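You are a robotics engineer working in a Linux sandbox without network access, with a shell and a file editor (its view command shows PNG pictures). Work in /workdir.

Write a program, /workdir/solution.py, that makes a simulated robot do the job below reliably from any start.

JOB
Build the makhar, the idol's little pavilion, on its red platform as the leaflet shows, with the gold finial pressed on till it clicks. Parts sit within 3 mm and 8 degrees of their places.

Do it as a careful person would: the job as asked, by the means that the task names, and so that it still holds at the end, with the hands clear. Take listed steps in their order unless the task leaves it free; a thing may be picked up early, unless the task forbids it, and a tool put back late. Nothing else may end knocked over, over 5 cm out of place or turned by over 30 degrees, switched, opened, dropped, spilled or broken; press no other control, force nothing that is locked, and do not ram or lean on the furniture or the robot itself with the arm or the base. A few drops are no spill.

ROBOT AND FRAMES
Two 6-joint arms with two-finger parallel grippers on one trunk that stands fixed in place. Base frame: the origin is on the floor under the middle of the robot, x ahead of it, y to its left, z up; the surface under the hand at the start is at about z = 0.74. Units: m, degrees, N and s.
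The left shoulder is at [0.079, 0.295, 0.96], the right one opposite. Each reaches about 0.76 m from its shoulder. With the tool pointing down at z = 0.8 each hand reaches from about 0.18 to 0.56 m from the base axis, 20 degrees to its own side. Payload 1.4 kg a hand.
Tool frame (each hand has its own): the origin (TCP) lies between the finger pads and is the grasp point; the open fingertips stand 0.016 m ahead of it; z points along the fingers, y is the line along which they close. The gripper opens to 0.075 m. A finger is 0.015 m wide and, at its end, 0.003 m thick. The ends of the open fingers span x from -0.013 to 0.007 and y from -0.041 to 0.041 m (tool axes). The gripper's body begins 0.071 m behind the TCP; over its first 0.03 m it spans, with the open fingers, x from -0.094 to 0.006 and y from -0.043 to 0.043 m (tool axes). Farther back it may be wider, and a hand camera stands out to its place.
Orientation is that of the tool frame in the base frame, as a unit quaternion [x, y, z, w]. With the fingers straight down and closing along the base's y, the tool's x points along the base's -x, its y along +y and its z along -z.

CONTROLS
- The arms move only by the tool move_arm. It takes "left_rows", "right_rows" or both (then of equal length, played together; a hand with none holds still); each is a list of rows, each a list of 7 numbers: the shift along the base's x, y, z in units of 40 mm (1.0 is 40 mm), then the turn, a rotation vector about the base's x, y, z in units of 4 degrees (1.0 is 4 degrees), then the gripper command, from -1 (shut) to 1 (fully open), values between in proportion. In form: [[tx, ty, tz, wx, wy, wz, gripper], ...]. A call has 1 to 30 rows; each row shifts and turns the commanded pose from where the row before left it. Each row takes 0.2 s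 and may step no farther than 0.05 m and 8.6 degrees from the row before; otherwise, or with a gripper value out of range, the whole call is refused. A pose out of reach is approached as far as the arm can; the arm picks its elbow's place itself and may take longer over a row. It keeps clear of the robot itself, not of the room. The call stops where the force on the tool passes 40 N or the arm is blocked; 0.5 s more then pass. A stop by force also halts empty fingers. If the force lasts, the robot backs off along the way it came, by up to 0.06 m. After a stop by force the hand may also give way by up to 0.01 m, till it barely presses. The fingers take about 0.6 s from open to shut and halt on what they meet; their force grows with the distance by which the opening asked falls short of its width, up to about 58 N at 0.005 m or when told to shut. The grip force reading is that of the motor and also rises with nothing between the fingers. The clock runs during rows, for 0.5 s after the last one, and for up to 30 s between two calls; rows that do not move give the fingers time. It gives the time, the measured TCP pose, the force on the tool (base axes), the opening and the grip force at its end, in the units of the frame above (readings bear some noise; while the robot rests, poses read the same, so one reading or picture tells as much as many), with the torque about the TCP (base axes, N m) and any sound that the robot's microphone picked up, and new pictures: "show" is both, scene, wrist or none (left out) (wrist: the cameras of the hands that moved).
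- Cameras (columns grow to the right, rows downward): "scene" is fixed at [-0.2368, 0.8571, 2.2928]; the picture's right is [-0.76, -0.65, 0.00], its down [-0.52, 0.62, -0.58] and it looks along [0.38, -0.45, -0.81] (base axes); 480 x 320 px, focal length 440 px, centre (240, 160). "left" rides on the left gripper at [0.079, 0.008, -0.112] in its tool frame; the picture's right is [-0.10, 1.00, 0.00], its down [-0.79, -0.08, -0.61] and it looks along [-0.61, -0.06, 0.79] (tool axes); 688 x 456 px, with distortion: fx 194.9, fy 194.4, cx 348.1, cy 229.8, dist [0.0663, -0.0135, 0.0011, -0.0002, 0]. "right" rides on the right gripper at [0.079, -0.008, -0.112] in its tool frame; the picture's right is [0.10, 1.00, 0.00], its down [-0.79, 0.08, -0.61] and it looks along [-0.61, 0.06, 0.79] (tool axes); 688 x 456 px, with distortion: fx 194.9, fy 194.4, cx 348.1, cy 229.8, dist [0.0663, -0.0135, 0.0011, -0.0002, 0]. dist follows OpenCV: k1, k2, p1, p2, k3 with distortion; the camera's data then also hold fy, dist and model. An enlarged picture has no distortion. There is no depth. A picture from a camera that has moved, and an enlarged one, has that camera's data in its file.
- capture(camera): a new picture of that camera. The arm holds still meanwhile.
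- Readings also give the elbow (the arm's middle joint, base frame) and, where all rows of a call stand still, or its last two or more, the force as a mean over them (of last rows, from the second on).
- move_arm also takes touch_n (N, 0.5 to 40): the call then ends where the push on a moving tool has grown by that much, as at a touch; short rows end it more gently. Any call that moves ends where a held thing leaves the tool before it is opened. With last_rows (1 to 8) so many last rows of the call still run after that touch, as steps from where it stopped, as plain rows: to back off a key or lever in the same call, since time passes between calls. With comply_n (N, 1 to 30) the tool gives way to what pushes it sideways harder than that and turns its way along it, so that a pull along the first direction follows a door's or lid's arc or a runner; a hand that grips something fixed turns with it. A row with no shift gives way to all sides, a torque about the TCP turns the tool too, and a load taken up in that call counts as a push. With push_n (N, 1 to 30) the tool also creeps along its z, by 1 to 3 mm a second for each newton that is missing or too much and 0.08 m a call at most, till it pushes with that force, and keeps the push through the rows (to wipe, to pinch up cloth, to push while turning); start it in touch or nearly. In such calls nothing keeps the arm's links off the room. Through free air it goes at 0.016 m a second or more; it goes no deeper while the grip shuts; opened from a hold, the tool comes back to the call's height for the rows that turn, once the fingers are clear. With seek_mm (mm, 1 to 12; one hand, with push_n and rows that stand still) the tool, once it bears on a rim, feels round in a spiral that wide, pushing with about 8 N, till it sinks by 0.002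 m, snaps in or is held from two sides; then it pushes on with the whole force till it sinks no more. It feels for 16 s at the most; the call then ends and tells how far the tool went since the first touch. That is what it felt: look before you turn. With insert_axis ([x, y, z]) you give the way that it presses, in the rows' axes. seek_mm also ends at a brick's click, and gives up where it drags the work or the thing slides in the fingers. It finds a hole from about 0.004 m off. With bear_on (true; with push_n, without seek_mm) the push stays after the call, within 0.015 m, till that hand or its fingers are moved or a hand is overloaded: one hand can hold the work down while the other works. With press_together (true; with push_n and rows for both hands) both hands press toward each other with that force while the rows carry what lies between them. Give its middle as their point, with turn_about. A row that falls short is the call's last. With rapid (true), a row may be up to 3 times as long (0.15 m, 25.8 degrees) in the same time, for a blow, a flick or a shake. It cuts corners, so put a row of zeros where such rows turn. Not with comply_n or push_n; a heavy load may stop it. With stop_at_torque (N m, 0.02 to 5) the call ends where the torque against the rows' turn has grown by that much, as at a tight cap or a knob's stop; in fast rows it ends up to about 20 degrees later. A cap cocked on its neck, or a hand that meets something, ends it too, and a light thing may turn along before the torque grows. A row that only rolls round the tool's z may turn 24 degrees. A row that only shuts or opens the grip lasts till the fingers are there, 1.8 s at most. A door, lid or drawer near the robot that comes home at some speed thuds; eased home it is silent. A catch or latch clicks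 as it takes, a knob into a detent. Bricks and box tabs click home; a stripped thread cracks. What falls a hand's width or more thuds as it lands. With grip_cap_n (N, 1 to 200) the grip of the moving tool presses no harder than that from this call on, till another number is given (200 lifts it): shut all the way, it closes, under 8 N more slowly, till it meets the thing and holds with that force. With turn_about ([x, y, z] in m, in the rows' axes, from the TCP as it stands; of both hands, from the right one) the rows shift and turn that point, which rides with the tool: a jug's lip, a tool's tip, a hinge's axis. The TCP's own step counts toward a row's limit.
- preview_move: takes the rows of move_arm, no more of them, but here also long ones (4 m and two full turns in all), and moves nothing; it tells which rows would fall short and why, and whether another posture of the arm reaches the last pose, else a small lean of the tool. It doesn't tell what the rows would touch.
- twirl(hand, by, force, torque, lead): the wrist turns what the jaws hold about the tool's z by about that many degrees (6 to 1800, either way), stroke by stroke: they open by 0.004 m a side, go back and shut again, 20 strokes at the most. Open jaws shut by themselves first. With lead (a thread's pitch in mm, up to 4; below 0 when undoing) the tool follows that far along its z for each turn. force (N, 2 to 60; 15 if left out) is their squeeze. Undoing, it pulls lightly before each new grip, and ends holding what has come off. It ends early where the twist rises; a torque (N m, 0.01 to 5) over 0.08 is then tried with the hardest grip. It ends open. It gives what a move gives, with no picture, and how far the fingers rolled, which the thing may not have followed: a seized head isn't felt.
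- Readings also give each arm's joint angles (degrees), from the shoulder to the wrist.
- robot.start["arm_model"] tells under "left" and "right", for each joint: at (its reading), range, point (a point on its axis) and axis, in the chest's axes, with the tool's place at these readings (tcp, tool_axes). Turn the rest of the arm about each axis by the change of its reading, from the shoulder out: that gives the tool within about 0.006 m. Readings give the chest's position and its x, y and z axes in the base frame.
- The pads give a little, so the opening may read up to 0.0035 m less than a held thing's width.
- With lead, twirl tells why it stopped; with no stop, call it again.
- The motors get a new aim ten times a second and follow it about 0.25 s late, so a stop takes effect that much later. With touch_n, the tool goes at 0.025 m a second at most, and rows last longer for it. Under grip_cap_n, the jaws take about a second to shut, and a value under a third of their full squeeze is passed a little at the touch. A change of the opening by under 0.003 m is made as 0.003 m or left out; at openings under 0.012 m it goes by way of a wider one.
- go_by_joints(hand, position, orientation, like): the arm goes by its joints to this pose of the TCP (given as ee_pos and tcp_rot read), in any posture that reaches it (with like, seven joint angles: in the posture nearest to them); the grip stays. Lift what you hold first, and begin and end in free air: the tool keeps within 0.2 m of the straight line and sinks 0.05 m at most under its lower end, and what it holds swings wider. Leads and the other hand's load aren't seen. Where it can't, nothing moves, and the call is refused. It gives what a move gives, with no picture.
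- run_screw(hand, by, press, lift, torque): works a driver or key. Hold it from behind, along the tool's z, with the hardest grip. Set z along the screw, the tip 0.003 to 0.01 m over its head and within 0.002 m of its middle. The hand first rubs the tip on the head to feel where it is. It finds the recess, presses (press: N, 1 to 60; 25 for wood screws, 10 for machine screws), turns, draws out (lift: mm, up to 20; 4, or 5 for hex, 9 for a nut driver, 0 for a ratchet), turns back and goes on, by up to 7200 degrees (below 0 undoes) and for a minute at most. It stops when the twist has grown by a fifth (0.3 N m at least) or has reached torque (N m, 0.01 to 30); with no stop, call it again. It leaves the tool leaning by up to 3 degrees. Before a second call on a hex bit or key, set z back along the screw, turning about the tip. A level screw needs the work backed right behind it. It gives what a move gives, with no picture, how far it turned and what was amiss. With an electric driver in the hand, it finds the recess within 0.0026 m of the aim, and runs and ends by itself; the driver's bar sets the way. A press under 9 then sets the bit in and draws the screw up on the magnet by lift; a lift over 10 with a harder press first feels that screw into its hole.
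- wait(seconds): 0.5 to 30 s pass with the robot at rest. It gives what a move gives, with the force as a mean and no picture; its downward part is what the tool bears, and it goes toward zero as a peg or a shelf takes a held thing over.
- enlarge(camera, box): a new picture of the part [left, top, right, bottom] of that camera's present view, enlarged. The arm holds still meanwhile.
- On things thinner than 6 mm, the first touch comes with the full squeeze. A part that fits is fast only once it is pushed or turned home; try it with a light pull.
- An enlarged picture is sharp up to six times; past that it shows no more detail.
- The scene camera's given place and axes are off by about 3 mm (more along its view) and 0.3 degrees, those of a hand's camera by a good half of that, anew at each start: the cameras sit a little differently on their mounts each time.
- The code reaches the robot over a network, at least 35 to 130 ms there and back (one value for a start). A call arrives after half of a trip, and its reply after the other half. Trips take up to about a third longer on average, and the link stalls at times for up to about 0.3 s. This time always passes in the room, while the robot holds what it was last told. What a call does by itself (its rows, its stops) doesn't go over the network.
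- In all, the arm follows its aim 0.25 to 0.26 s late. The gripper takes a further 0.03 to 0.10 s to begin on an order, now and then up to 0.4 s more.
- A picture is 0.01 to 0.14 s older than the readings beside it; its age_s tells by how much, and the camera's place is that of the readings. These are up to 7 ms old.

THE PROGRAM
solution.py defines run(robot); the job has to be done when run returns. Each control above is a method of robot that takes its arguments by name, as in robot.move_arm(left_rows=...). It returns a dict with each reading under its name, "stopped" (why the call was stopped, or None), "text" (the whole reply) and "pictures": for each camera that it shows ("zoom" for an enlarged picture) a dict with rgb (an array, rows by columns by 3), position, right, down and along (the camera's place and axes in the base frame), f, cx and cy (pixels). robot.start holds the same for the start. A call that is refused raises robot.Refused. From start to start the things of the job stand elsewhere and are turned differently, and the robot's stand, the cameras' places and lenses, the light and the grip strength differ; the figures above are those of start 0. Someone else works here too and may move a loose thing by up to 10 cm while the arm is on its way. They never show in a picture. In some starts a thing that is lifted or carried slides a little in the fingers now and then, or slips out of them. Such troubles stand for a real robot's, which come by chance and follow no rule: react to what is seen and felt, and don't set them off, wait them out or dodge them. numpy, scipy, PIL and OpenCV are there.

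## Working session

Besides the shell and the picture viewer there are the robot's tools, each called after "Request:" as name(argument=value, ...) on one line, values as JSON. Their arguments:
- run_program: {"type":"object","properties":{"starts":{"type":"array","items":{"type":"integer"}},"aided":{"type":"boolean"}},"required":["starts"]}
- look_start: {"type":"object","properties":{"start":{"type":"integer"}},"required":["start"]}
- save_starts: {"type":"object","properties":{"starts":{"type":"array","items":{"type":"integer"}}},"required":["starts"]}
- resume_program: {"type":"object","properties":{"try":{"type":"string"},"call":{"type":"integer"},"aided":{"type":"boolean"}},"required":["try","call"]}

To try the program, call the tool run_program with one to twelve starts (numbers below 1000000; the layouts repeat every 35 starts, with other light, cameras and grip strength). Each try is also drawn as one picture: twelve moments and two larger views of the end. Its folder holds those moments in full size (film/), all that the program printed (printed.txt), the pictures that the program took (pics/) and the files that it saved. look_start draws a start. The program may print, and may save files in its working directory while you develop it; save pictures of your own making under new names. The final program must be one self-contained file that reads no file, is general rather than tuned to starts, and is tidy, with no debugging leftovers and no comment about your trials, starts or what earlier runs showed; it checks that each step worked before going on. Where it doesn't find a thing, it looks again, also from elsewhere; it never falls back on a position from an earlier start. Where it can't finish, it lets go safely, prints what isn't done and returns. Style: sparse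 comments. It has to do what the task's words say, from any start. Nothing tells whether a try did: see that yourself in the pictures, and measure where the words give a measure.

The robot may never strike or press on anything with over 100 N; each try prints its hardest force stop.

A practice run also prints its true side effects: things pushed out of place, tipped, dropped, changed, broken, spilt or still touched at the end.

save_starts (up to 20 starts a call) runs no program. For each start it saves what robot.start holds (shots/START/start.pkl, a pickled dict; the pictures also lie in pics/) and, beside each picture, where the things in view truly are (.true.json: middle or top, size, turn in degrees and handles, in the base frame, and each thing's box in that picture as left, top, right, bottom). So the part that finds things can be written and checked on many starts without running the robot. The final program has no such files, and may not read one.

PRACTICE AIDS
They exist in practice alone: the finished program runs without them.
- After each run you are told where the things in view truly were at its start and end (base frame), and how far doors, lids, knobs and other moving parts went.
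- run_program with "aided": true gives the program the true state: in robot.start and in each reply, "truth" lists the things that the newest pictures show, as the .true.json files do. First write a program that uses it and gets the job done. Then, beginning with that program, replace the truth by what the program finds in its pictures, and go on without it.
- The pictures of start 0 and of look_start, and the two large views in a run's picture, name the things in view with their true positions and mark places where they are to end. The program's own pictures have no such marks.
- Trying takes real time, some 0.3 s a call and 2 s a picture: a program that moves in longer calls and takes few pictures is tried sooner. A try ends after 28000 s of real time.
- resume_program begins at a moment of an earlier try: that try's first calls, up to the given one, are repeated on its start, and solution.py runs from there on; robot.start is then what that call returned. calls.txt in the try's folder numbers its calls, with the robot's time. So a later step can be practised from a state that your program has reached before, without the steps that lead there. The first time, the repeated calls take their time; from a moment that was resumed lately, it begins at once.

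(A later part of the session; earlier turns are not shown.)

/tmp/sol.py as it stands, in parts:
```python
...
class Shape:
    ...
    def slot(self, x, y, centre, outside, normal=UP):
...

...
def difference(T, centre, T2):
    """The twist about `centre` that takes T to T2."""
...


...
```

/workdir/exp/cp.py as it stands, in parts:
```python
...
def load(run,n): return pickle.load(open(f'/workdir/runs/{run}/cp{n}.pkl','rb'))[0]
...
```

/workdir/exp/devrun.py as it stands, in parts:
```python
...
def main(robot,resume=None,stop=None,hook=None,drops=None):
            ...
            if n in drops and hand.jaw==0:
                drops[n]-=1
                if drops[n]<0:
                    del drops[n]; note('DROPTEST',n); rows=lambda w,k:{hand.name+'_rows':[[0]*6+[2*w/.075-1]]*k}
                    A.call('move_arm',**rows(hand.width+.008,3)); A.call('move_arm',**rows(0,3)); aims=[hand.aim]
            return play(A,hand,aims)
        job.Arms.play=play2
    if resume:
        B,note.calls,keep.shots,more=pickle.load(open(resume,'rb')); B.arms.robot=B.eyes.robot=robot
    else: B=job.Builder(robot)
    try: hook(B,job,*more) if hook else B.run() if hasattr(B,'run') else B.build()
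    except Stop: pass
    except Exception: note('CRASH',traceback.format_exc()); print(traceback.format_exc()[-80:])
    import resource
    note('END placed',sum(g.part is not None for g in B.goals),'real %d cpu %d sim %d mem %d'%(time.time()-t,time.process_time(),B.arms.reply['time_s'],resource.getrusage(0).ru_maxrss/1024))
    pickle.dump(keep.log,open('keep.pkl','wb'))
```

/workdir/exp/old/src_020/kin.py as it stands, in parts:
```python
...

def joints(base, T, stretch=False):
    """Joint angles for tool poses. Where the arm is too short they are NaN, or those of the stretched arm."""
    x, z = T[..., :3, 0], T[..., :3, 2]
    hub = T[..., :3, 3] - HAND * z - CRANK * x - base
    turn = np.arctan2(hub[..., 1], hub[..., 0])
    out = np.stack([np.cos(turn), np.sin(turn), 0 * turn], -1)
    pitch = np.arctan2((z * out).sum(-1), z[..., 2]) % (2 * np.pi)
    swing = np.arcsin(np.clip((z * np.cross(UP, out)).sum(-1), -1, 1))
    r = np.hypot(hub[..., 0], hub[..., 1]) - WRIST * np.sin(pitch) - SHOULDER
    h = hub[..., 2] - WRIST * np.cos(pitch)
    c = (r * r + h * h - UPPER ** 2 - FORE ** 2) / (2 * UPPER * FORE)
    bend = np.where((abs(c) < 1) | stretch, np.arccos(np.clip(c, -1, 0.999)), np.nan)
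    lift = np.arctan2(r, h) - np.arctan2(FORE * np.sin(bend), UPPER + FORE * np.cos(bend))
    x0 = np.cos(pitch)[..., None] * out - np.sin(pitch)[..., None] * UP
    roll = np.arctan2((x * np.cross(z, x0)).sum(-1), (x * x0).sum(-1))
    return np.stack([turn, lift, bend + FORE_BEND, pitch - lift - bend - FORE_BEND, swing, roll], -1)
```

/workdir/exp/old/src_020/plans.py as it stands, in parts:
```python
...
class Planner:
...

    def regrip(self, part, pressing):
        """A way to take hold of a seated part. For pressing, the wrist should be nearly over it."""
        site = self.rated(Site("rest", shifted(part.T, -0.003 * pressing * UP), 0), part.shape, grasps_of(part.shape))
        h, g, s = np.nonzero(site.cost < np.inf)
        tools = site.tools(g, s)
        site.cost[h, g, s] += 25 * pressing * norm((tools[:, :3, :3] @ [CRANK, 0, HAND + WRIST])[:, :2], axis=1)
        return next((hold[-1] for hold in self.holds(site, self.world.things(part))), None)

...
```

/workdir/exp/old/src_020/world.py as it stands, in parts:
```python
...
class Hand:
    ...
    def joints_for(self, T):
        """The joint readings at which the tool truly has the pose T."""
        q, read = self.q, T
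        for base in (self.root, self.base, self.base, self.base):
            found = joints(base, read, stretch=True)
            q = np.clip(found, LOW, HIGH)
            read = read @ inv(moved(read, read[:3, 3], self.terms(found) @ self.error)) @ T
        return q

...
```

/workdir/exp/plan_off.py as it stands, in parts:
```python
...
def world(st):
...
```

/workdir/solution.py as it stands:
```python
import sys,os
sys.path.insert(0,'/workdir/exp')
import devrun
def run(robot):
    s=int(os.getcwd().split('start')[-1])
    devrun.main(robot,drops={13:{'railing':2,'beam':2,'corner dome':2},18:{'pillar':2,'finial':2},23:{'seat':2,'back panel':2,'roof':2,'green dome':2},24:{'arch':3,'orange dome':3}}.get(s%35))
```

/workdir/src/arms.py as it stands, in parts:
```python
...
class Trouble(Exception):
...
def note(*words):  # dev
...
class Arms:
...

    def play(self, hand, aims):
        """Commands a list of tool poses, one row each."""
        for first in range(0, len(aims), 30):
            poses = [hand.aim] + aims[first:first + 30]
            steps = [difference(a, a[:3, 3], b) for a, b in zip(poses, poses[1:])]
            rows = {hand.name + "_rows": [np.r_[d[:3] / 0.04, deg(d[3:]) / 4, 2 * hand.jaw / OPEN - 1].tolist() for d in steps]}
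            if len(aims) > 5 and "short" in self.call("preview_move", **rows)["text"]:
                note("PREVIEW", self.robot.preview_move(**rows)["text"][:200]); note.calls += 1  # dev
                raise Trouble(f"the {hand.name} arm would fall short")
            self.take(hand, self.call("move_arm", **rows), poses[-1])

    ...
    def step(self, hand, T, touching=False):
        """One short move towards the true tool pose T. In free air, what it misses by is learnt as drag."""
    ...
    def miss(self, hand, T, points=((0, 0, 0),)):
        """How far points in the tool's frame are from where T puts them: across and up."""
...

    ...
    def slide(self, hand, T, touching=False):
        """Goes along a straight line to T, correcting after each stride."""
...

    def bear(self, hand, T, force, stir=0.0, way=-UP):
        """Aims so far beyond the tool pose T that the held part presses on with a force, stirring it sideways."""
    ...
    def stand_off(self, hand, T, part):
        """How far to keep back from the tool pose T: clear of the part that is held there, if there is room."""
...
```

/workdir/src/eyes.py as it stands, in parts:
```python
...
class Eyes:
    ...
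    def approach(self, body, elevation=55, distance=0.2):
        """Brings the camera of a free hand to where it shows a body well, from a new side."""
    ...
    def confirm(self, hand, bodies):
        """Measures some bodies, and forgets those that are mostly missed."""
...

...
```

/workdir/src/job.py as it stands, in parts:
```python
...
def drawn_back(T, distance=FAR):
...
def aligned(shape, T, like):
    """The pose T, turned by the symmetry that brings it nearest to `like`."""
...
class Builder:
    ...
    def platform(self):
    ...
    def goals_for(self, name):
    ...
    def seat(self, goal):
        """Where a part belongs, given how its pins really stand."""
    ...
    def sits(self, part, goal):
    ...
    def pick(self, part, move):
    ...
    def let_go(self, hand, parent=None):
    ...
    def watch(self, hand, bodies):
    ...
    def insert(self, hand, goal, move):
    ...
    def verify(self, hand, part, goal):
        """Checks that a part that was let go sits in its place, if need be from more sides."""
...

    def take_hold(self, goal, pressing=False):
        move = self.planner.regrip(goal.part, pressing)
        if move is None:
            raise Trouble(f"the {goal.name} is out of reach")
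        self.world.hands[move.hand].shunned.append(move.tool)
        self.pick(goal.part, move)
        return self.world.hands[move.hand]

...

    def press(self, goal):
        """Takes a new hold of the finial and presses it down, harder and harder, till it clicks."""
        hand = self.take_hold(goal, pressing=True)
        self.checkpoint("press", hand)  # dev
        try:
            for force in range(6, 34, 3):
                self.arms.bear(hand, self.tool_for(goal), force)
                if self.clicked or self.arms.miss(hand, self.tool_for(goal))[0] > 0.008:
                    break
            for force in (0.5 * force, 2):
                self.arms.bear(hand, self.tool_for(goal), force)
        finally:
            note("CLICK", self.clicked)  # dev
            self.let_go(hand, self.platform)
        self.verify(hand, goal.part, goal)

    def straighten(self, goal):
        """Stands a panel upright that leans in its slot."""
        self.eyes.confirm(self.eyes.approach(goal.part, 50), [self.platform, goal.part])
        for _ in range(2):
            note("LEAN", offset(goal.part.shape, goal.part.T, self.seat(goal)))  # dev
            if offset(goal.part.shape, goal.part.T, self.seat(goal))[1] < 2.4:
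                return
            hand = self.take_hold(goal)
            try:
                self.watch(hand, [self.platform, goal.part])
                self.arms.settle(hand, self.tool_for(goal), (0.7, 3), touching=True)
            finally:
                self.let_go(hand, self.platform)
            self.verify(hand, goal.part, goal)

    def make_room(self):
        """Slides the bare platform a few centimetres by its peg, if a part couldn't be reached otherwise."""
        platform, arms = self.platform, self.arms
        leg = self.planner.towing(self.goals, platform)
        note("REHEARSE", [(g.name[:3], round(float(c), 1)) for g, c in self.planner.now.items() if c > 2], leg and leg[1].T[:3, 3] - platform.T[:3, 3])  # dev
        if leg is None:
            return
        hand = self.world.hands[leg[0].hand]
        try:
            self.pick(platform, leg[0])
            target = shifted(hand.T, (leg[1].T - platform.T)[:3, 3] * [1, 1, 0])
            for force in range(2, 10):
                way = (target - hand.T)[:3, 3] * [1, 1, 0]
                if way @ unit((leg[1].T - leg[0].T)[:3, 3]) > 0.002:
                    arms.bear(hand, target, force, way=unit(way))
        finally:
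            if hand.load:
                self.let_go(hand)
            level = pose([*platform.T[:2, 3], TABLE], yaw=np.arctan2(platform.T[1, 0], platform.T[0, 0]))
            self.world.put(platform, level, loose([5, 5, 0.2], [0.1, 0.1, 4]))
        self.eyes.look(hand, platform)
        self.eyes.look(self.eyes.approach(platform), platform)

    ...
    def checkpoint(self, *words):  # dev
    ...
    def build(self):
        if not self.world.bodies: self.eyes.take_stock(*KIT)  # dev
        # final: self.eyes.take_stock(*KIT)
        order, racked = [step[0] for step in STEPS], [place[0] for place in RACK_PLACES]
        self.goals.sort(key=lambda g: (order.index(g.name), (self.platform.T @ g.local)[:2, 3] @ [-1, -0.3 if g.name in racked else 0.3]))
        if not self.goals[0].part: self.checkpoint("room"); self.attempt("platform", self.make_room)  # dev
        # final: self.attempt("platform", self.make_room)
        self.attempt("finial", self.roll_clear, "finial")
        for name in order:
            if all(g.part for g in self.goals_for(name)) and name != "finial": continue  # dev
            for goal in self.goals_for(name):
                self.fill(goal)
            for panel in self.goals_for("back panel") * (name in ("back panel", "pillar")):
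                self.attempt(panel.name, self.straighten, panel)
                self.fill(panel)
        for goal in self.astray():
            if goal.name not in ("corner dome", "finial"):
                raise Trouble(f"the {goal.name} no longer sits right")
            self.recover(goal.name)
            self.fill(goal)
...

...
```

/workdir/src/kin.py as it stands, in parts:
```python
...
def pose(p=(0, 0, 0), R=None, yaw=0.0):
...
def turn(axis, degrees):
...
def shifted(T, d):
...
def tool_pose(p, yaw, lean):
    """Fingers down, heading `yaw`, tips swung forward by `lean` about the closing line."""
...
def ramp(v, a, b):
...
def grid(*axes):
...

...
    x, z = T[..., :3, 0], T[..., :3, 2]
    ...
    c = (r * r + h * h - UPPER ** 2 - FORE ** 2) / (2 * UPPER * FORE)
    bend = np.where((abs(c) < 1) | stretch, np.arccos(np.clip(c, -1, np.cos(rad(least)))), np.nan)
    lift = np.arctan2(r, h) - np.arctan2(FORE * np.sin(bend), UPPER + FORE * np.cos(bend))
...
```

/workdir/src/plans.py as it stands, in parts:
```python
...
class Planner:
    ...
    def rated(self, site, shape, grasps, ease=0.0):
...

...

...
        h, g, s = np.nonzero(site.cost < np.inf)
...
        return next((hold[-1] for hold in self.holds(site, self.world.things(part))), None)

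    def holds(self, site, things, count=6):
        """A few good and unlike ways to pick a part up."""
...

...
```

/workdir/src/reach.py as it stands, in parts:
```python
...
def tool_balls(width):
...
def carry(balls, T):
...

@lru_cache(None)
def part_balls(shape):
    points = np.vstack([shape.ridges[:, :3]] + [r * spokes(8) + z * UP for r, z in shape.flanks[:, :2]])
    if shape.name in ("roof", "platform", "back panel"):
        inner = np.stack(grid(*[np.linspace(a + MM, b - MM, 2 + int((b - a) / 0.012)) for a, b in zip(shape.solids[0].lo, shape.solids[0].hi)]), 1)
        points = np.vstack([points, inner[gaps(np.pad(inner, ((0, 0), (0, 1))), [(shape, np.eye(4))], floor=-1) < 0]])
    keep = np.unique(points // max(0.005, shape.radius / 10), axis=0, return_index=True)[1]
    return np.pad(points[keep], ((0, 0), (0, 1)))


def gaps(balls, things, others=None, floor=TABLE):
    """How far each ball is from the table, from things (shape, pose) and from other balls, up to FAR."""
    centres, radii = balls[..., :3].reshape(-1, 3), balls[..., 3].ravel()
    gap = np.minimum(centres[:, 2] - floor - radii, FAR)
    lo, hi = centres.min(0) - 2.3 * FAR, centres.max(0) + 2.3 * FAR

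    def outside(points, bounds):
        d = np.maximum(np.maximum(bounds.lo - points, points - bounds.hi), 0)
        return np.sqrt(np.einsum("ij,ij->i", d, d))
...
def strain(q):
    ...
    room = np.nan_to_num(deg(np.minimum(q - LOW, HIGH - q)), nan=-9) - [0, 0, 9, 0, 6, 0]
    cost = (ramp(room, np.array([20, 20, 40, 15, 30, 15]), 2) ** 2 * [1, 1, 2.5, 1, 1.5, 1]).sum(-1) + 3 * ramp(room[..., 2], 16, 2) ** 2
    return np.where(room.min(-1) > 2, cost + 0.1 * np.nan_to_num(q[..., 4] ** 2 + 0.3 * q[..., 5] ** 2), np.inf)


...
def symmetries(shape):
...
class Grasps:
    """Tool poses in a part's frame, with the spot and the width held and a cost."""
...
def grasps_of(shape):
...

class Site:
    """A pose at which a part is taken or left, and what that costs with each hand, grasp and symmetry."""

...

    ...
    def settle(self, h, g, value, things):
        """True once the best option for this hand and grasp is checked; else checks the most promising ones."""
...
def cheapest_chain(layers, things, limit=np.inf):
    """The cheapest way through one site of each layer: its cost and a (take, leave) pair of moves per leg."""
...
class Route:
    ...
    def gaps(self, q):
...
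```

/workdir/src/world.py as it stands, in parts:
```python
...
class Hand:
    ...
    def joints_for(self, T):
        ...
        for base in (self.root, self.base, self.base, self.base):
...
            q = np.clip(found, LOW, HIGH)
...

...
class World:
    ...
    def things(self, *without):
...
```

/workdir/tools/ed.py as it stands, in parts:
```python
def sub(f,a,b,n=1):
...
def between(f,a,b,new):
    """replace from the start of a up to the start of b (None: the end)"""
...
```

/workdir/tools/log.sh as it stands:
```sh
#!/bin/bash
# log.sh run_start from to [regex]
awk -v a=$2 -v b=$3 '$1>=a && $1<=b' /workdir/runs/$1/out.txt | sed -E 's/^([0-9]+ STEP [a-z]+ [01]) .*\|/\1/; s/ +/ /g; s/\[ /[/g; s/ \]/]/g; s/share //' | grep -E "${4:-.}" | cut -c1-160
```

```bash
cd /workdir && sed -n 130,294p src/world.py
```

```text
    def grow(self, variances):
        n = len(self.cov)
        self.cov = np.pad(self.cov, (0, len(variances)))
        slots = np.arange(n, len(self.cov))
        self.cov[slots, slots] = variances
        return slots

    def add(self, name, T, variances, parent=None):
        body = Body(SHAPES[name], self.spare.pop() if self.spare else self.grow(variances))
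        self.bodies.append(body)
        self.put(body, T, variances, parent)
        return body

    def forget(self, body, heir=None):
        for other in self.bodies:
            if other.parent is body:
                other.parent = heir
        self.bodies.remove(body)
        self.spare.append(body.slots)

    def named(self, *names):
        return [b for b in self.bodies if b.name in names]

    def things(self, *without):
        return [(b.shape, b.T) for b in self.bodies if b not in without] + [(TRUNK, np.eye(4))]

    def other(self, hand):
        return next(h for h in self.hands.values() if h is not hand)

    def put(self, body, T, variances, parent=None):
        body.parent, body.local = parent, T if parent is None else inv(parent.T) @ T
        self.cov[body.slots] = self.cov[:, body.slots] = 0
        self.cov[body.slots, body.slots] = variances

    def attach(self, body, parent):
        """Lets a body ride on another body, a hand or (None) the table from now on."""
        n, T = len(self.cov), body.T
        J = body.twist(n) - (0 if parent is None else parent.twist(n))
        body.parent, body.local = parent, T if parent is None else inv(parent.T) @ T
        change = np.eye(n)
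        change[body.slots] = np.linalg.solve(body.axes(), J)
        self.cov = change @ self.cov @ change.T

    def loosen(self, body, variances, frame=None):
        A = np.eye(6) if frame is None else np.linalg.solve(body.axes(), about(frame[:3, 3], frame[:3, :3]))
        self.cov[np.ix_(body.slots, body.slots)] += (A * variances) @ A.T

    def take(self, reply):
        for hand in self.hands.values():
            travel = hand.take(reply)
            keep = np.exp(-travel / rad(25)) * (0.97 if travel > rad(0.15) else 0.998)
            s = hand.slots[:6]
            self.cov[s] *= keep
            self.cov[:, s] *= keep
            self.cov[s, s] += (1 - keep ** 2) * Hand.WANDER
            hand.error[:6] *= keep
            hand.nudge(0)

    def relative(self, body, other, centre):
        n = len(self.cov)
        return about(-centre) @ (body.twist(n) - (0 if other is None else other.twist(n)))

    def spread(self, body, other=None, centre=None):
        H = self.relative(body, other, body.centre if centre is None else centre)
        return H @ self.cov @ H.T

    def measure(self, body, other, T, info, centre=None):
        """Takes in that `body` was found at T, as seen from `other` where that is believed to be."""
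        seen = T if other is None else inv(other.T) @ T
        centre = body.centre if centre is None else centre
        total = np.zeros(len(self.cov))
        for _ in range(3):
            H = self.relative(body, other, centre)
            gain = self.cov @ H.T @ np.linalg.solve(np.eye(6) + info @ H @ self.cov @ H.T, info)
            step = gain @ (difference(body.T, centre, seen if other is None else other.T @ seen) + H @ total) - total
            total += step
            for thing in self.bodies + list(self.hands.values()):
                thing.nudge(step[thing.slots])
            if abs(step).max() < 0.004:
                break
        self.cov -= gain @ H @ self.cov
        self.cov = (self.cov + self.cov.T) / 2

    def screens(self, hand, point, *without):
        """All that can hide something at `point` from a hand's camera."""
        things = self.things(*without, *[b for b in self.under(point) if b.name != "rack" and not any(w.parent for w in without)])
        for h in self.hands.values():
            things += h.pieces() + ([] if h is hand else [(STALK, h.T)])
        return things

    def sighted(self, body, hand, fit):
        """Takes in a fit. Its distance is only as good as the part's size is known."""
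        ray = np.r_[body.centre - hand.camera[:3, 3], 0, 0, 0] * 0.1 * MM / body.shape.radius
        noise = np.outer(ray, ray) + np.diag(body.give(1.2 if body.shape.paint == WOOD else 0.1) * [1, 1, 1, 4, 4, 4])
        info = np.linalg.solve(np.eye(6) + fit.info @ noise, fit.info)
        d = difference(body.T, body.centre, fit.T)
        for amount in (0.4, 0.8, 1.5, 3, 6, 12):
            if d @ np.linalg.solve(np.eye(6) + info @ self.spread(body, hand), info @ d) < 22:
                break
            self.shake(body, amount)
            self.cov[hand.slots[:6], hand.slots[:6]] += 0.4 * Hand.WANDER * (body.parent is not hand)
            fit.shaken = amount  # dev
        self.measure(body, hand, fit.T, info)
        body.hits, body.misses = body.hits + 1, 0

    def shake(self, body, amount):
        """Allows for a body having moved by about so many mm."""
        if isinstance(body.parent, Hand):
            self.loosen(body, body.give(amount) * [1, 0.02, 1, 0.05, 1, 0.05], body.parent.T)
        else:
            self.loosen(body, body.give(amount) * ([1, 1, 0, 0, 0, 1] if body.name in FIXTURES else 1), pose(body.centre))

    def clamp(self, body, hand, spot, axis):
        """Takes in that the fingers have centred a body at `spot` and lined up its `axis`."""
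        self.shake(body, 1)
        self.attach(body, hand)
        hand.load, line = body, hand.T[:3, 1]
        self.loosen(body, loose([0, 3, 0], [3, 0, 3]), pose(spot, hand.T[:3, :3]))
        if body.shape.round or body.name == "roof":
            axis = unit(np.cross(np.cross(body.T[:3, 2], line), body.T[:3, 2]))
        d = np.r_[(hand.T[:3, 3] - spot) @ line * line, np.cross(axis, line)]
        across = np.outer(line, line)
        info = block_diag(across / (0.25 * MM) ** 2, (np.eye(3) - across) / rad(3 if "dome" in body.name or body.name == "finial" else 0.6) ** 2)
        self.measure(body, hand, moved(body.T, spot, d), info, spot)

    def track(self, picture, hand, body):
        """Fits a body where it's believed to be, and farther round if that fails."""
        picture.T, keep, best = hand.camera, np.eye(6), None
        keep[3:, 3:] -= np.outer(body.T[:3, 2], body.T[:3, 2]) * body.shape.round
        spread, screens = self.spread(body, hand), self.screens(hand, body.centre, body)
        for amount, doubt in ((0.3, 0), (2, 0.08), (6, 0.13)):
            fit = picture.fit(body.shape, body.T, keep @ (spread + np.diag(body.give(amount))) @ keep, screens)
            taken = any(norm(apply(fit.T, body.shape.centre) - b.centre) < 0.012 for b in self.named(body.name) if b is not body)
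            fit.worth = fit.quality - doubt * (1 + (body.placed or body.name == "platform")) - 0.002 * fit.surprise - taken
            best = fit if best is None or fit.worth > best.worth and fit.count > 0.7 * best.count else best
            if best.worth > 0.68 or best.count < 30:
                break
        if body.name == "platform" and body.hits < 6:
            turned = picture.fit(body.shape, best.T @ turn(UP, 180), spread + np.diag(body.give(0.3)), screens)
            if turned.quality > best.quality + 0.03:
                body.local, turned.worth, best = body.local @ turn(UP, 180), best.worth + turned.quality - best.quality, turned
        best.good = bool(best.worth > 0.52)
        if best.good:
            self.sighted(body, hand, best)
        return best

    def under(self, point):
        flat = [b for b in self.named("platform", "rack", "board", "roof") if b.T[2, 3] < max(TABLE + 0.03, point[2] * b.placed)]
        return [b for b in flat if (abs(apply(inv(b.T), point)) < b.shape.solids[0].hi)[:2].all()]

    def ground(self, point, *without):
        return max([b.T[2, 3] + b.shape.solids[0].hi[2] for b in self.under(point) if b not in without] + [TABLE])

    def rest(self, body):
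        """Takes in that a body lies still on its ground, if that agrees with what was seen."""
        if body.shape.round:
            body.local = body.local @ pose(yaw=np.arctan2(body.T[2, 1], body.T[2, 0]))
        middle, noise = apply(body.T, body.shape.middle), loose(0.5, 0.7)[2:5]
        spread = self.spread(body, None, middle)[2:5, 2:5] + np.diag(noise)
        for T in (T @ turn(UP, angle) for T in body.shape.rests for angle in (0, 180)):
            up = body.T[:3, :3] @ T[2, :3]
            d = np.r_[0, 0, self.ground(middle, body) + apply(T, body.shape.middle)[2] - middle[2], np.cross(up, UP)]
            if up[2] > 0 and d[2:5] @ np.linalg.solve(spread, d[2:5]) < 16:
                return self.measure(body, None, moved(body.T, middle, d), np.diag(np.r_[0, 0, 1 / noise, 0]), middle)
```

```bash
cd /workdir
cat tools/ed.py; cat > /tmp/e1.py <<'E'
import sys; sys.path.insert(0,'/workdir/tools')
from ed import *
sub('kin','''    """Joint angles for tool poses. Where the arm is too short they are NaN, or those of the stretched arm."""''','''    """Joint angles for tool poses. Where the arm is too short they are NaN, or those of the nearly stretched arm."""''')
sub('kin','def joints(base, T, stretch=False):','def joints(base, T, stretch=False, least=2.5):')
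sub('kin','np.arccos(np.clip(c, -1, 0.999))','np.arccos(np.clip(c, -1, np.cos(rad(least))))')
sub('world','found = joints(base, read, stretch=True)','found = joints(base, read, stretch=True, least=11)')
sub('reach','''* [1, 1, 2.5, 1, 1.5, 1]).sum(-1)
''','''* [1, 1, 2.5, 1, 1.5, 1]).sum(-1) + 3 * ramp(room[..., 2], 16, 2) ** 2
''')
sub('reach','''class Site:
''','''@lru_cache(None)
def touches_of(shape):
    """Poses in which the shut fingertips just touch the top of a panel's +y face. A slanting touch costs more."""
    def gap(tools):
        return gaps(carry(tool_balls(0.0), tools), [(shape, np.eye(4))], floor=-1)

    x, yaw, lean, roll = grid((-0.016, 0, 0.016), range(0, 360, 20), range(0, 61, 12), range(-90, 91, 45))
    tips = np.stack([x, 0 * x + 0.05, shape.hi[2] - 0.011 - 8 * x ** 2], 1)
    tools = tool_pose(tips, rad(yaw), rad(lean)) @ turn(UP, roll) @ pose(-TIP * UP)
    for _ in range(7):
        tools = shifted(tools, -gap(tools).min(1)[:, None] * Y)
    tools = tools[(abs(gap(tools).min(1)) < MM / 2) & np.isin(gap(tools).argmin(1), TIPS)]
    costs = abs(gap(shifted(tools, 0.005 * UP)).min(1)) / 0.002 + 20 * abs(tools[:, 0, 3])
    return Grasps(tools, tools[:, :3, 3], 0 * costs, costs)


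class Site:
''')
between('plans','''    def regrip(self, part, pressing):''','''    def holds(self''','''    def nudging(self, panel, upright):
        """A pose of the shut fingertips that pushes back a panel that leans to the +y side of its upright pose."""
        sites = [self.rated(Site("rest", upright @ pose(d * Y), 0, gape=0), panel.shape, touches_of(panel.shape)) for d in (0, 0.02)]
        for site in sites:
            site.cost[:, :, 1:] = np.inf
        return next((touch for touch, _ in cheapest_chain([sites[:1], sites[1:]], self.world.things(panel))[1]), None)

    def pressing(self, part):
        """A way to take hold of a seated part with the wrist nearly over it."""
        site = self.rated(Site("rest", shifted(part.T, -0.003 * UP), 0), part.shape, grasps_of(part.shape))
        h, g, s = np.nonzero(site.cost < np.inf)
        site.cost[h, g, s] += 25 * norm((site.tools(g, s)[:, :3, :3] @ [CRANK, 0, HAND + WRIST])[:, :2], axis=1)
        return next((hold[-1] for hold in self.holds(site, self.world.things(part))), None)

''')
E
python /tmp/e1.py; grep -n "def holds" -B3 -A2 src/plans.py
cat > exp/nudge_off.py <<'E'
from cp import *
import re
for run in sys.argv[1:]:
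    lines=[l.split() for l in open(f'/workdir/runs/{run}/out.txt') if 'CHECKPOINT' in l]
    out=[]
    for stage in ('pillar','beam','arch','roof','finial'):
        n=next((l[0] for l in lines if l[2]==stage),None)
        if not n: continue
        B=load(run,n); g=B.goals_for('back panel')[0]; B.planner.ease=0
        for h in B.hands: h.shunned=[]
        if not g.part: continue
        for T in B.seat(g)@symmetries(g.part.shape):
            t=time.time(); m=B.planner.nudging(g.part,T)
            side='out' if T[:3,1]@B.platform.T[:3,1]>0 else 'in'
            out.append(f'{stage[:3]}/{side}:'+('--' if m is None else '%s l%d e%d r%d'%(m.hand[0],lean(m.tool),*deg(joints(B.world.hands[m.hand].root,m.tool))[[2,5]])))
    print(run[4:],B.platform.T[:2,3].round(2),'yaw %d'%deg(np.arctan2(B.platform.T[1,0],B.platform.T[0,0])),' '.join(out),'%.1fs'%(time.time()-t))
E
cd exp && time python nudge_off.py 023_start24 023_start27 023_start29 023_start34 023_start26 022_start33 022_start9 022_start25 022_start17 022_start3
```

```text
def sub(f,a,b,n=1):
    f='/workdir/src/'+f+'.py' if '/' not in f else f
    s=open(f).read(); assert s.count(a)>=1,(f,a); assert n==0 or s.count(a)==n,(f,a,s.count(a)); open(f,'w').write(s.replace(a,b))
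def between(f,a,b,new):
    """replace from the start of a up to the start of b (None: the end)"""
    f='/workdir/src/'+f+'.py' if '/' not in f else f
    s=open(f).read(); assert s.count(a)==1,(f,a,s.count(a)); i=s.index(a); j=len(s) if b is None else s.index(b,i+1); open(f,'w').write(s[:i]+new+s[j:])
138-        site.cost[h, g, s] += 25 * norm((site.tools(g, s)[:, :3, :3] @ [CRANK, 0, HAND + WRIST])[:, :2], axis=1)
139-        return next((hold[-1] for hold in self.holds(site, self.world.things(part))), None)
140-
141:    def holds(self, site, things, count=6):
142-        """A few good and unlike ways to pick a part up."""
143-        found, extra = [], np.tile(site.grasps.costs, (2, 1))
start24 [0.49 0.13] yaw -91 pil/out:l l36 e77 r10 pil/in:l l48 e105 r-7 0.0s
start27 [0.5  0.11] yaw -86 pil/out:l l36 e77 r4 pil/in:l l36 e86 r27 bea/out:l l36 e74 r-14 bea/in:l l24 e72 r67 arc/out:l l36 e75 r-14 arc/in:l l24 e72 r67 roo/out:-- roo/in:-- fin/out:-- fin/in:-- 1.5s
start29 [ 0.45 -0.1 ] yaw -83 pil/out:l l60 e64 r-50 pil/in:r l48 e112 r7 bea/out:r l36 e86 r9 bea/in:r l24 e82 r-73 arc/out:r l36 e86 r9 arc/in:r l24 e82 r-73 roo/out:-- roo/in:-- fin/out:-- fin/in:-- 1.8s
start34 [ 0.53 -0.09] yaw -94 pil/out:r l36 e72 r56 pil/in:r l36 e72 r-26 bea/out:r l36 e62 r14 bea/in:r l36 e73 r15 arc/out:r l36 e62 r14 arc/in:r l36 e73 r15 roo/out:-- roo/in:-- fin/out:-- fin/in:-- 1.1s
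start26 [0.52 0.01] yaw -84 pil/out:r l36 e67 r57 pil/in:r l36 e66 r-25 bea/out:r l36 e68 r-46 bea/in:r l36 e69 r15 arc/out:r l48 e76 r13 arc/in:r l36 e69 r15 roo/out:-- roo/in:-- fin/out:-- fin/in:-- 1.5s
start33 [0.46 0.02] yaw 78 pil/out:l l36 e115 r23 pil/in:l l24 e72 r-16 bea/out:r l12 e69 r-56 bea/in:l l12 e69 r1 arc/out:r l12 e70 r-56 arc/in:l l12 e69 r1 roo/out:r l36 e85 r-34 roo/in:-- fin/out:r l48 e95 r-35 fin/in:-- 2.4s
start9 [0.49 0.07] yaw 14 pil/out:l l12 e66 r-40 pil/in:r l60 e96 r6 bea/out:l l12 e76 r-60 bea/in:r l36 e55 r32 arc/out:l l36 e90 r2 arc/in:r l36 e55 r32 roo/out:l l36 e93 r-38 roo/in:-- fin/out:l l48 e103 r-40 fin/in:-- 1.7s
start25 [0.49 0.02] yaw -90 pil/out:l l36 e64 r0 pil/in:l l36 e72 r23 bea/out:l l36 e64 r-17 bea/in:l l24 e58 r62 arc/out:l l36 e64 r-17 arc/in:l l24 e58 r62 roo/out:-- roo/in:-- fin/out:-- fin/in:-- 1.5s
start17 [ 0.47 -0.09] yaw -81 pil/out:l l60 e65 r-51 pil/in:r l48 e115 r6 bea/out:r l36 e90 r8 bea/in:r l24 e86 r-74 arc/out:r l36 e90 r8 arc/in:r l24 e86 r-74 roo/out:-- roo/in:-- fin/out:-- fin/in:-- 1.7s
start3 [0.51 0.05] yaw -94 pil/out:l l36 e67 r-53 pil/in:l l48 e90 r-10 bea/out:l l36 e68 r49 bea/in:l l36 e69 r-12 arc/out:l l36 e58 r-11 arc/in:l l36 e70 r-12 roo/out:-- roo/in:-- fin/out:-- fin/in:-- 1.3s
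real	1m5.269s
user	1m27.695s
sys	0m2.295s
```

```bash
cd /workdir && ls runs/023_start24 | tr '\n' ' '; cat > /tmp/e2.py <<'E'
import sys; sys.path.insert(0,'/workdir/tools')
from ed import *
between('job','''    def take_hold(self''','''    def make_room(self''','''    def press(self, goal):
        """Takes a new hold of the finial and presses it down, harder and harder, till it clicks."""
        part, move = goal.part, self.planner.pressing(goal.part)
        if move is None:
            raise Trouble(f"the {goal.name} is out of reach")
        hand = self.world.hands[move.hand]

        def home():
            return aligned(part.shape, self.seat(goal), part.T) @ inv(part.local)

        hand.shunned.append(move.tool)
        self.pick(part, move)
        try:
            for force in range(6, 34, 3):
                self.arms.bear(hand, home(), force)
                if self.clicked or self.arms.miss(hand, home())[0] > 0.008:
                    break
            for force in (0.5 * force, 2):
                self.arms.bear(hand, home(), force)
        finally:
            note("CLICK", self.clicked)  # dev
            self.let_go(hand, self.platform)
        self.verify(hand, part, goal)

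    def straighten(self, goal):
        """Nudges a panel upright that leans in its slot."""
        panel, arms = goal.part, self.arms
        for attempt in range(5):
            self.eyes.confirm(self.eyes.approach(panel, 50), [self.platform, panel])
            sides = symmetries(panel.shape)
            leans = deg((self.seat(goal) @ sides)[:, :3, 1] @ panel.T[:3, 2])
            note("LEAN %.1f" % leans[0], "foot %.1f" % ((inv(self.seat(goal)) @ panel.T)[1, 3] / MM), panel.misses)  # dev
            if not self.sits(panel, goal):
                self.verify(self.hands[0], panel, goal)
                continue
            move = leans.max() > 1.2 + 0.25 * attempt and self.planner.nudging(panel, self.seat(goal) @ sides[leans.argmax()])
            if not move:
                return
            self.checkpoint("nudge")  # dev
            hand = self.world.hands[move.hand]

            def beside(distance):
                return self.seat(goal) @ sides[leans.argmax()] @ pose(distance * Y) @ inv(move.T) @ move.tool

            hand.jaw = 0
            arms.go(hand, drawn_back(beside(0.02)), move.tool)
            self.watch(hand, [self.platform, panel])
            arms.slide(hand, beside(0.02))
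            arms.settle(hand, beside(0.015), (2, 1.5), tries=3)
            for distance in (0.009, 0.004, 0.001, 0, 0.02):
                arms.step(hand, beside(distance), touching=True)
            arms.slide(hand, drawn_back(hand.T, arms.stand_off(hand, hand.T, panel)))

''')
sub('job','''(name in ("back panel", "pillar"))''','''(name in ("back panel", "pillar", "beam", "finial"))''')
E
python /tmp/e2.py; grep -n "jaw" src/*.py | grep -v "^src/shapes"
```

```text
calls.txt cp127.pkl cp171.pkl cp214.pkl cp263.pkl cp305.pkl cp348.pkl cp387.pkl cp423.pkl cp559.pkl events.pkl film film.png k keep.pkl out.txt pics printed.txt solution.py src src/arms.py:34:            hand.aim, hand.astray, hand.jaw, hand.drag, hand.steps = hand.read, False, OPEN, np.zeros(6), 0
src/arms.py:72:            rows = {hand.name + "_rows": [np.r_[d[:3] / 0.04, deg(d[3:]) / 4, 2 * hand.jaw / OPEN - 1].tolist() for d in steps]}
src/arms.py:96:        hand.jaw = opening
src/eyes.py:126:        hand.jaw = hand.jaw if hand.load else OPEN
src/job.py:71:        hand.jaw = arms.roomy(hand, target(), part, move.opening)
src/job.py:294:            hand.jaw = 0
src/job.py:332:                hand.jaw = move.opening
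```

```bash
cd /workdir && grep -n "def straighten" -A3 src/job.py && cat > /tmp/e3.py <<'E'
import sys; sys.path.insert(0,'/workdir/tools')
from ed import *
between('arms','''    def play(self, hand, aims):''','''            if len(aims) > 5''','''    def play(self, hand, aims):
        """Commands a list of tool poses, one row each. The fingers close at once, but open only in the last rows."""
        jaws = ([min(hand.jaw, hand.last_jaw)] * len(aims) + [hand.jaw] * 3)[-len(aims):]
        hand.last_jaw = hand.jaw
        for first in range(0, len(aims), 30):
            poses = [hand.aim] + aims[first:first + 30]
            steps = [difference(a, a[:3, 3], b) for a, b in zip(poses, poses[1:])]
            rows = {hand.name + "_rows": [np.r_[d[:3] / 0.04, deg(d[3:]) / 4, 2 * jaw / OPEN - 1].tolist() for d, jaw in zip(steps, jaws[first:])]}
''')
sub('arms','''            hand.aim, hand.astray, hand.jaw, hand.drag, hand.steps = hand.read, False, OPEN, np.zeros(6), 0
''','''            hand.aim, hand.astray, hand.drag, hand.steps = hand.read, False, np.zeros(6), 0
            hand.jaw = hand.last_jaw = OPEN
''')
sub('/workdir/exp/devrun.py','''B.arms.robot=B.eyes.robot=robot
    else''','''B.arms.robot=B.eyes.robot=robot
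        for h in B.hands: h.last_jaw=h.jaw
    else''')
E
python /tmp/e3.py; grep -h "CHECKPOINT beam" runs/023_start27/out.txt runs/023_start29/out.txt; cat exp/sol_dev.py; tail -3 runs/023_start27/calls.txt; sed -n 500,506p runs/023_start27/calls.txt | cut -c1-100
cat > exp/sol_res.py <<'E'
import sys,os
sys.path.insert(0,'/workdir/exp')
import devrun
def hook(B,job):
    g=B.goals_for('back panel')[0]; B.attempt(g.name,B.straighten,g)
def run(robot):
    s=int(os.getcwd().split('start')[-1].split('_')[0])
    n=[l.split()[0] for l in open(f'/workdir/runs/023_start{s}/out.txt') if 'CHECKPOINT beam' in l][0]
    devrun.main(robot,resume=f'/workdir/runs/023_start{s}/cp{n}.pkl',hook=hook)
E
cp exp/sol_res.py solution.py
```

```text
274:    def straighten(self, goal):
275-        """Nudges a panel upright that leans in its slot."""
276-        panel, arms = goal.part, self.arms
277-        for attempt in range(5):
500 CHECKPOINT beam real 642 cpu 28 sim 447
547 CHECKPOINT beam real 715 cpu 30 sim 503
477 CHECKPOINT beam real 603 cpu 26 sim 438
516 CHECKPOINT beam real 659 cpu 28 sim 476
import sys
sys.path.insert(0,'/workdir/exp')
import devrun
def run(robot):
    devrun.main(robot)
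1043 992.7 s move_arm
1044 992.7 s preview_move
1045 996.9 s move_arm
500 447.2 s enlarge
501 447.5 s preview_move
502 453.1 s move_arm
503 453.1 s preview_move
504 459.7 s move_arm
505 459.8 s enlarge
506 461.2 s move_arm
```

Request:
resume_program(try="023_start27", call=500)

```text
start 27: the program ran to its end; ended at 487 s after 41 calls; force stops 0; side effects: none; picture: runs/024_start27/film.png
truly, at the start (base frame, m): red platform middle [0.497, 0.108, 0.759], turned -86.0 degrees; yellow seat middle [0.353, 0.29, 0.761], turned -90.0 degrees; green back panel middle [0.483, -0.285, 0.812], turned 0.0 degrees; green railing middle [0.438, -0.075, 0.779], turned -90.0 degrees; green railing middle [0.438, -0.175, 0.779], turned -90.0 degrees; cream pillar middle [0.61, -0.295, 0.859], turned -90.0 degrees; cream pillar middle [0.61, -0.215, 0.859], turned -90.0 degrees; cream pillar middle [0.61, -0.135, 0.859], turned -90.0 degrees; cream pillar middle [0.61, -0.055, 0.859], turned -90.0 degrees; red beam middle [0.334, -0.125, 0.766], turned -90.0 degrees; orange arch middle [0.493, -0.13, 0.783], turned -90.0 degrees; red beam middle [0.388, -0.125, 0.766], turned -90.0 degrees; orange arch middle [0.549, -0.13, 0.783], turned -90.0 degrees; red roof middle [0.543, 0.365, 0.794], turned -90.0 degrees; yellow corner dome middle [0.511, 0.608, 0.756], turned -179.0 degrees; yellow corner dome middle [0.418, 0.454, 0.768], turned 24.0 degrees
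truly, at the end (base frame, m): red platform middle [0.496, 0.107, 0.759], turned -86.0 degrees; yellow seat middle [0.502, 0.108, 0.777], turned -176.0 degrees; green back panel middle [0.551, 0.11, 0.816], turned 94.0 degrees; green railing middle [0.491, 0.185, 0.783], turned 4.0 degrees; green railing middle [0.502, 0.029, 0.783], turned 4.0 degrees; cream pillar middle [0.556, 0.033, 0.857], turned -56.0 degrees; cream pillar middle [0.446, 0.026, 0.857], turned -59.0 degrees; cream pillar middle [0.437, 0.182, 0.857], turned -56.0 degrees; cream pillar middle [0.546, 0.188, 0.857], turned -71.0 degrees; red beam middle [0.334, -0.125, 0.766], turned -90.0 degrees; orange arch middle [0.493, -0.13, 0.783], turned -90.0 degrees; red beam middle [0.388, -0.125, 0.766], turned -90.0 degrees; orange arch middle [0.549, -0.13, 0.783], turned -90.0 degrees; red roof middle [0.543, 0.365, 0.794], turned -90.0 degrees; yellow corner dome middle [0.511, 0.608, 0.756], turned -179.0 degrees; yellow corner dome middle [0.418, 0.454, 0.768], turned 24.0 degrees
```

```bash
cd /workdir; tools/log.sh 024_start27 0 9999
```

```text
501 LOOK left platform 0.25 n 107 q 0.96 s 4 [0.37 -0.04 0.56 0.07 -0.22 -0.01] #1
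502 LOOK left back panel 0.69 n 98 q 0.79 s 3 [0.3 -0.13 0.52 0.11 0.12 0.2] #2
502 LEAN 4.9 foot -0.5 0
502 CHECKPOINT nudge real 2 cpu 1 sim 447
504 TRAVEL left 4 [0.56 0.1 0.91] [-1.68 -0.96 -2.75 -0.26 0.54 -0.08] care 1
505 LOOK left back panel 0.71 n 100 q 0.97 s 6 [-0.29 1.7 -0.57 0.01 0.17 0.04] #3
506 LOOK right platform 0.37 n 190 q 0.75 s 3 [0.07 -0.58 0.42 0.05 -0.03 -0.08] #4
507 LOOK right back panel 0.33 n 46 q 0.97 s 0 [0.16 0.02 -0.16 -0.08 0.08 -0.23] #5
508 STEP left 0 [-1.41 -1.34 -1.21 0.16 0.14 -0.17]
509 STEP left 0 [0.19 0.62 -0.71 0.2 0.28 -0.14]
510 STEP left 0 [1.93 1.76 -3.44 0. -0.12 0.2]
511 STEP left 0 [-0.01 0.25 -1.85 0.14 0.19 -0.05]
512 STEP left 1 [2.18 -0.37 3.97 -0.08 -0.48 -0.25]
513 STEP left 1 [1.96 -0.99 3.37 -0.4 -0.46 -0.36]
514 STEP left 1 [1.67 -0.87 2.57 -0.29 -0.47 -0.33]
515 STEP left 1 [-0.1 -0.34 -0.03 0.05 0.06 -0.22]
516 STEP left 1 [-0.64 -1.57 0.06 0.26 -0.06 -0.34]
517 STEP left 0 [2.91 1.42 2.9 -0.12 -0.14 0.01]
518 STEP left 0 [-0.49 0.38 -0.02 0.12 0.08 -0.14]
520 TRAVEL right 3 [0.47 -0.04 0.93] [-1.63 0.85 -0.24 -0.07 -0.14 -0.2] care 1
521 LOOK right platform 0.32 n 149 q 0.78 s 14 [0.7 2.12 -3.13 0.24 0.47 0.19] #6
522 LOOK right back panel 0.56 n 97 q 0.89 s 14 [-10.19 -0.69 0.16 0.54 -10.05 -0.12] #7
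522 LEAN -4.9 foot -0.4 0
522 CHECKPOINT nudge real 20 cpu 2 sim 468
524 TRAVEL left 3 [0.51 0.13 0.92] [-0.16 -1.32 -0.75 0.18 -0.01 -0.32] care 1
525 LOOK left platform 0.32 n 152 q 0.95 s 5 [-0.38 -0.75 0.65 0.16 0.03 -0.3] #8
525 LOOK left back panel 0.92 n 68 q 0.91 s 2 [0.79 0.41 -0.37 0.12 0.27 -0.02] #9
526 LOOK right platform 0.30 n 151 q 0.80 s 12 [1.12 1.5 -1.87 0.32 0.37 0.03] #10
527 LOOK right back panel 0.69 n 98 q 0.88 s 1 [-0.06 -0.11 -0.07 -0.08 -0.36 -0.08] #11
528 STEP left 0 [0.43 1.74 0.51 0.05 -0.29 -0.03]
529 STEP left 0 [0.31 0.54 -0.34 0.05 -0.14 -0.24]
530 STEP left 0 [-1.61 -0.7 -0.85 -0.2 0.31 -0.02]
531 STEP left 1 [-0.38 1.6 0.14 0.11 0.31 0.21]
532 STEP left 1 [-0.23 -0.37 -0.67 0.11 0.34 0.05]
533 STEP left 1 [2.07 -1.47 1.01 -0.26 -0.29 0.17]
534 STEP left 1 [-0.05 0.61 0.68 0.15 0.07 0.33]
535 STEP left 1 [0.71 -0.21 0.53 -0.09 -0.03 0.23]
536 STEP left 0 [-1.04 -2.16 -1.66 0.08 0.21 0.01]
537 STEP left 0 [0.2 -0.18 0.55 -0.08 0.15 0.35]
539 TRAVEL right 2 [0.48 -0.01 1.03] [-0.34 1.18 -3.68 -0.15 0.42 -0.33] care 1
540 LOOK right platform 0.36 n 219 q 0.67 s 9 [-0.04 -1.55 2.4 -0.09 -0.13 -0.03] #12
541 LOOK right back panel 0.80 n 66 q 0.76 s 7 [5.62 0.39 1.07 -0.22 4.88 -0.25] #13
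541 LEAN 0.3 foot 0.1 0
541 END placed 8 real 37 cpu 2 sim 486 mem 187
```

```bash
cd /workdir && tools/log.sh 023_start23 676 1100 "PICK|INSERT|DOWN|TROUBLE|DROP|MISS|BLOCKED|PLACED|TEXT|HELD|WIDTH|FORGET|IDENT|GAVE|PLAN" | cut -c1-130 | head -50
```

```text
680 WIDTH 49.0 for 50.0
683 HELD [0.9 0.2] width 49.0
683 INSERT roof left [0. 0. 0.2] lean 37 [-33.05 36.74 64.24 41.95 4.81 -6.14]
686 DROPTEST roof
707 LOOK left roof 0.79 n 300 q 0.40 s 25 [0.54 -0.11 -1.42 1.38 3.95 0.74] MISS #297
708 LOOK right pillar 0.33 n 111 q 0.14 s 2 [-0.27 0.3 0.27 0.11 -0.03 -0.] MISS #298
709 LOOK right pillar 0.77 n 256 q 0.11 s 1 [0.09 -0.23 -0.01 -0.02 0.09 -0.] MISS #299
710 LOOK right roof 0.50 n 148 q 0.45 s 7 [0.87 11.19 0.6 -0.18 5.01 1.15] MISS #300
722 BLOCKED 25.5 of 21.0
724 LOOK left pillar 0.36 n 168 q 0.04 s 2 [-0.39 -0.27 -0.08 0.11 -0.22 0.] MISS #301
725 LOOK left roof 0.79 n 300 q 0.35 s 12 [-1.04 0.34 -0.91 0.32 0.73 -0.06] MISS #302
726 LOOK right pillar 0.33 n 111 q 0.15 s 0 [0.09 0.13 0.03 0.06 -0.04 -0.] MISS #303
727 LOOK right pillar 0.77 n 255 q 0.11 s 0 [0.15 0.1 -0.12 0.08 -0.02 0.] MISS #304
728 LOOK right pillar 0.39 n 123 q 0.09 s 0 [-0.05 -0.02 0. 0.01 -0.09 -0.] MISS #305
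729 LOOK right pillar 0.77 n 279 q 0.11 s 1 [0.32 0.12 0.07 0.06 -0.05 0.] MISS #306
730 LOOK right roof 0.51 n 158 q 0.48 s 11 [1.76 15.85 -1.08 0.62 4.57 2.55] MISS #307
742 BLOCKED 25.6 of 21.0
744 LOOK left pillar 0.35 n 154 q 0.04 s 2 [-1.05 0.02 -0.13 0.05 -0.03 0.] MISS #308
745 LOOK left roof 0.79 n 300 q 0.36 s 14 [-0.66 0.29 -1.12 0.27 1.13 0.21] MISS #309
746 LOOK right pillar 0.33 n 111 q 0.16 s 0 [-0.21 0.07 -0. -0.03 -0.06 -0.] MISS #310
747 LOOK right pillar 0.75 n 254 q 0.11 s 1 [0.23 -0.09 0. 0.08 -0.1 0.] MISS #311
748 LOOK right pillar 0.39 n 119 q 0.09 s 1 [0.33 0.12 0.04 0.03 -0.04 -0.] MISS #312
749 LOOK right pillar 0.77 n 273 q 0.12 s 0 [0.22 0.08 0.01 0.06 -0.07 0.] MISS #313
750 LOOK right roof 0.51 n 137 q 0.48 s 35 [0.76 1.39 1.14 -0.98 5.19 -0.11] MISS #314
762 BLOCKED 26.8 of 21.0
764 LOOK left pillar 0.33 n 151 q 0.04 s 9 [-1.27 -1.98 1.15 -0.16 0.09 -0.] MISS #315
765 LOOK left roof 0.79 n 300 q 0.36 s 16 [-0.6 0.37 -0.92 0.54 1.53 0.2] MISS #316
766 LOOK right pillar 0.35 n 112 q 0.15 s 1 [-0.46 0.21 -0.02 -0.02 -0.14 -0.] MISS #317
767 LOOK right pillar 0.77 n 257 q 0.12 s 1 [0.38 -0.22 0.2 0.03 0.04 -0.] MISS #318
768 LOOK right pillar 0.39 n 122 q 0.09 s 0 [-0.01 -0.08 -0.12 -0.02 -0.1 -0.] MISS #319
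769 LOOK right pillar 0.77 n 277 q 0.15 s 3 [0.23 -0.2 -0.48 0.2 -0.18 0.] MISS #320
770 LOOK right roof 0.51 n 140 q 0.49 s 36 [1.2 1.09 0.69 -0.45 5.4 -0.78] MISS #321
782 BLOCKED 25.8 of 21.0
786 LOOK left pillar 0.33 n 151 q 0.03 s 6 [-0.69 -1.56 1.28 -0.03 -0.03 0.] MISS #322
787 LOOK left roof 0.79 n 300 q 0.37 s 15 [-0.56 0.27 -1.03 0.57 1.48 0.39] MISS #323
788 LOOK right pillar 0.35 n 92 q 0.14 s 6 [0.15 2.13 1.12 0.1 -0.12 -0.] MISS #324
789 LOOK right pillar 0.41 n 98 q 0.16 s 1 [-0.04 -0.56 0.14 -0.24 -0. -0.] MISS #325
790 LOOK right pillar 0.77 n 279 q 0.09 s 5 [0.42 -1.74 -0.61 -0.01 0.03 0.] MISS #326
791 LOOK right pillar 0.68 n 245 q 0.12 s 2 [-0.01 0.06 -0.85 0.2 -0.03 0.] MISS #327
792 LOOK right roof 0.85 n 210 q 0.51 s 15 [7.76 3.82 -1.47 2.17 5.89 6.78] MISS #328
804 BLOCKED 24.3 of 21.0
806 LOOK left pillar 0.35 n 156 q 0.04 s 7 [-1.69 -1.3 0.78 0.01 0.16 -0.] MISS #329
807 LOOK left roof 0.79 n 300 q 0.35 s 5 [-0.05 -0.04 -1.48 0.09 0.81 0.08] MISS #330
808 LOOK right pillar 0.35 n 103 q 0.12 s 0 [0.15 -0.51 0.11 0.08 -0.01 0.] MISS #331
809 LOOK right pillar 0.40 n 100 q 0.15 s 0 [-0.1 -0.46 -0.27 0.02 0.06 -0.] MISS #332
810 LOOK right pillar 0.77 n 269 q 0.09 s 5 [0.71 -1.27 1.19 -0.19 -0.06 -0.] MISS #333
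811 LOOK right pillar 0.68 n 246 q 0.11 s 3 [-1.13 -0.41 -0.86 -0.06 0.18 -0.] MISS #334
812 LOOK right roof 0.85 n 207 q 0.55 s 18 [11.38 3.58 -2.32 2.33 5.92 7.25] MISS #335
824 BLOCKED 24.2 of 21.0
825 TROUBLE the roof won't go in
```

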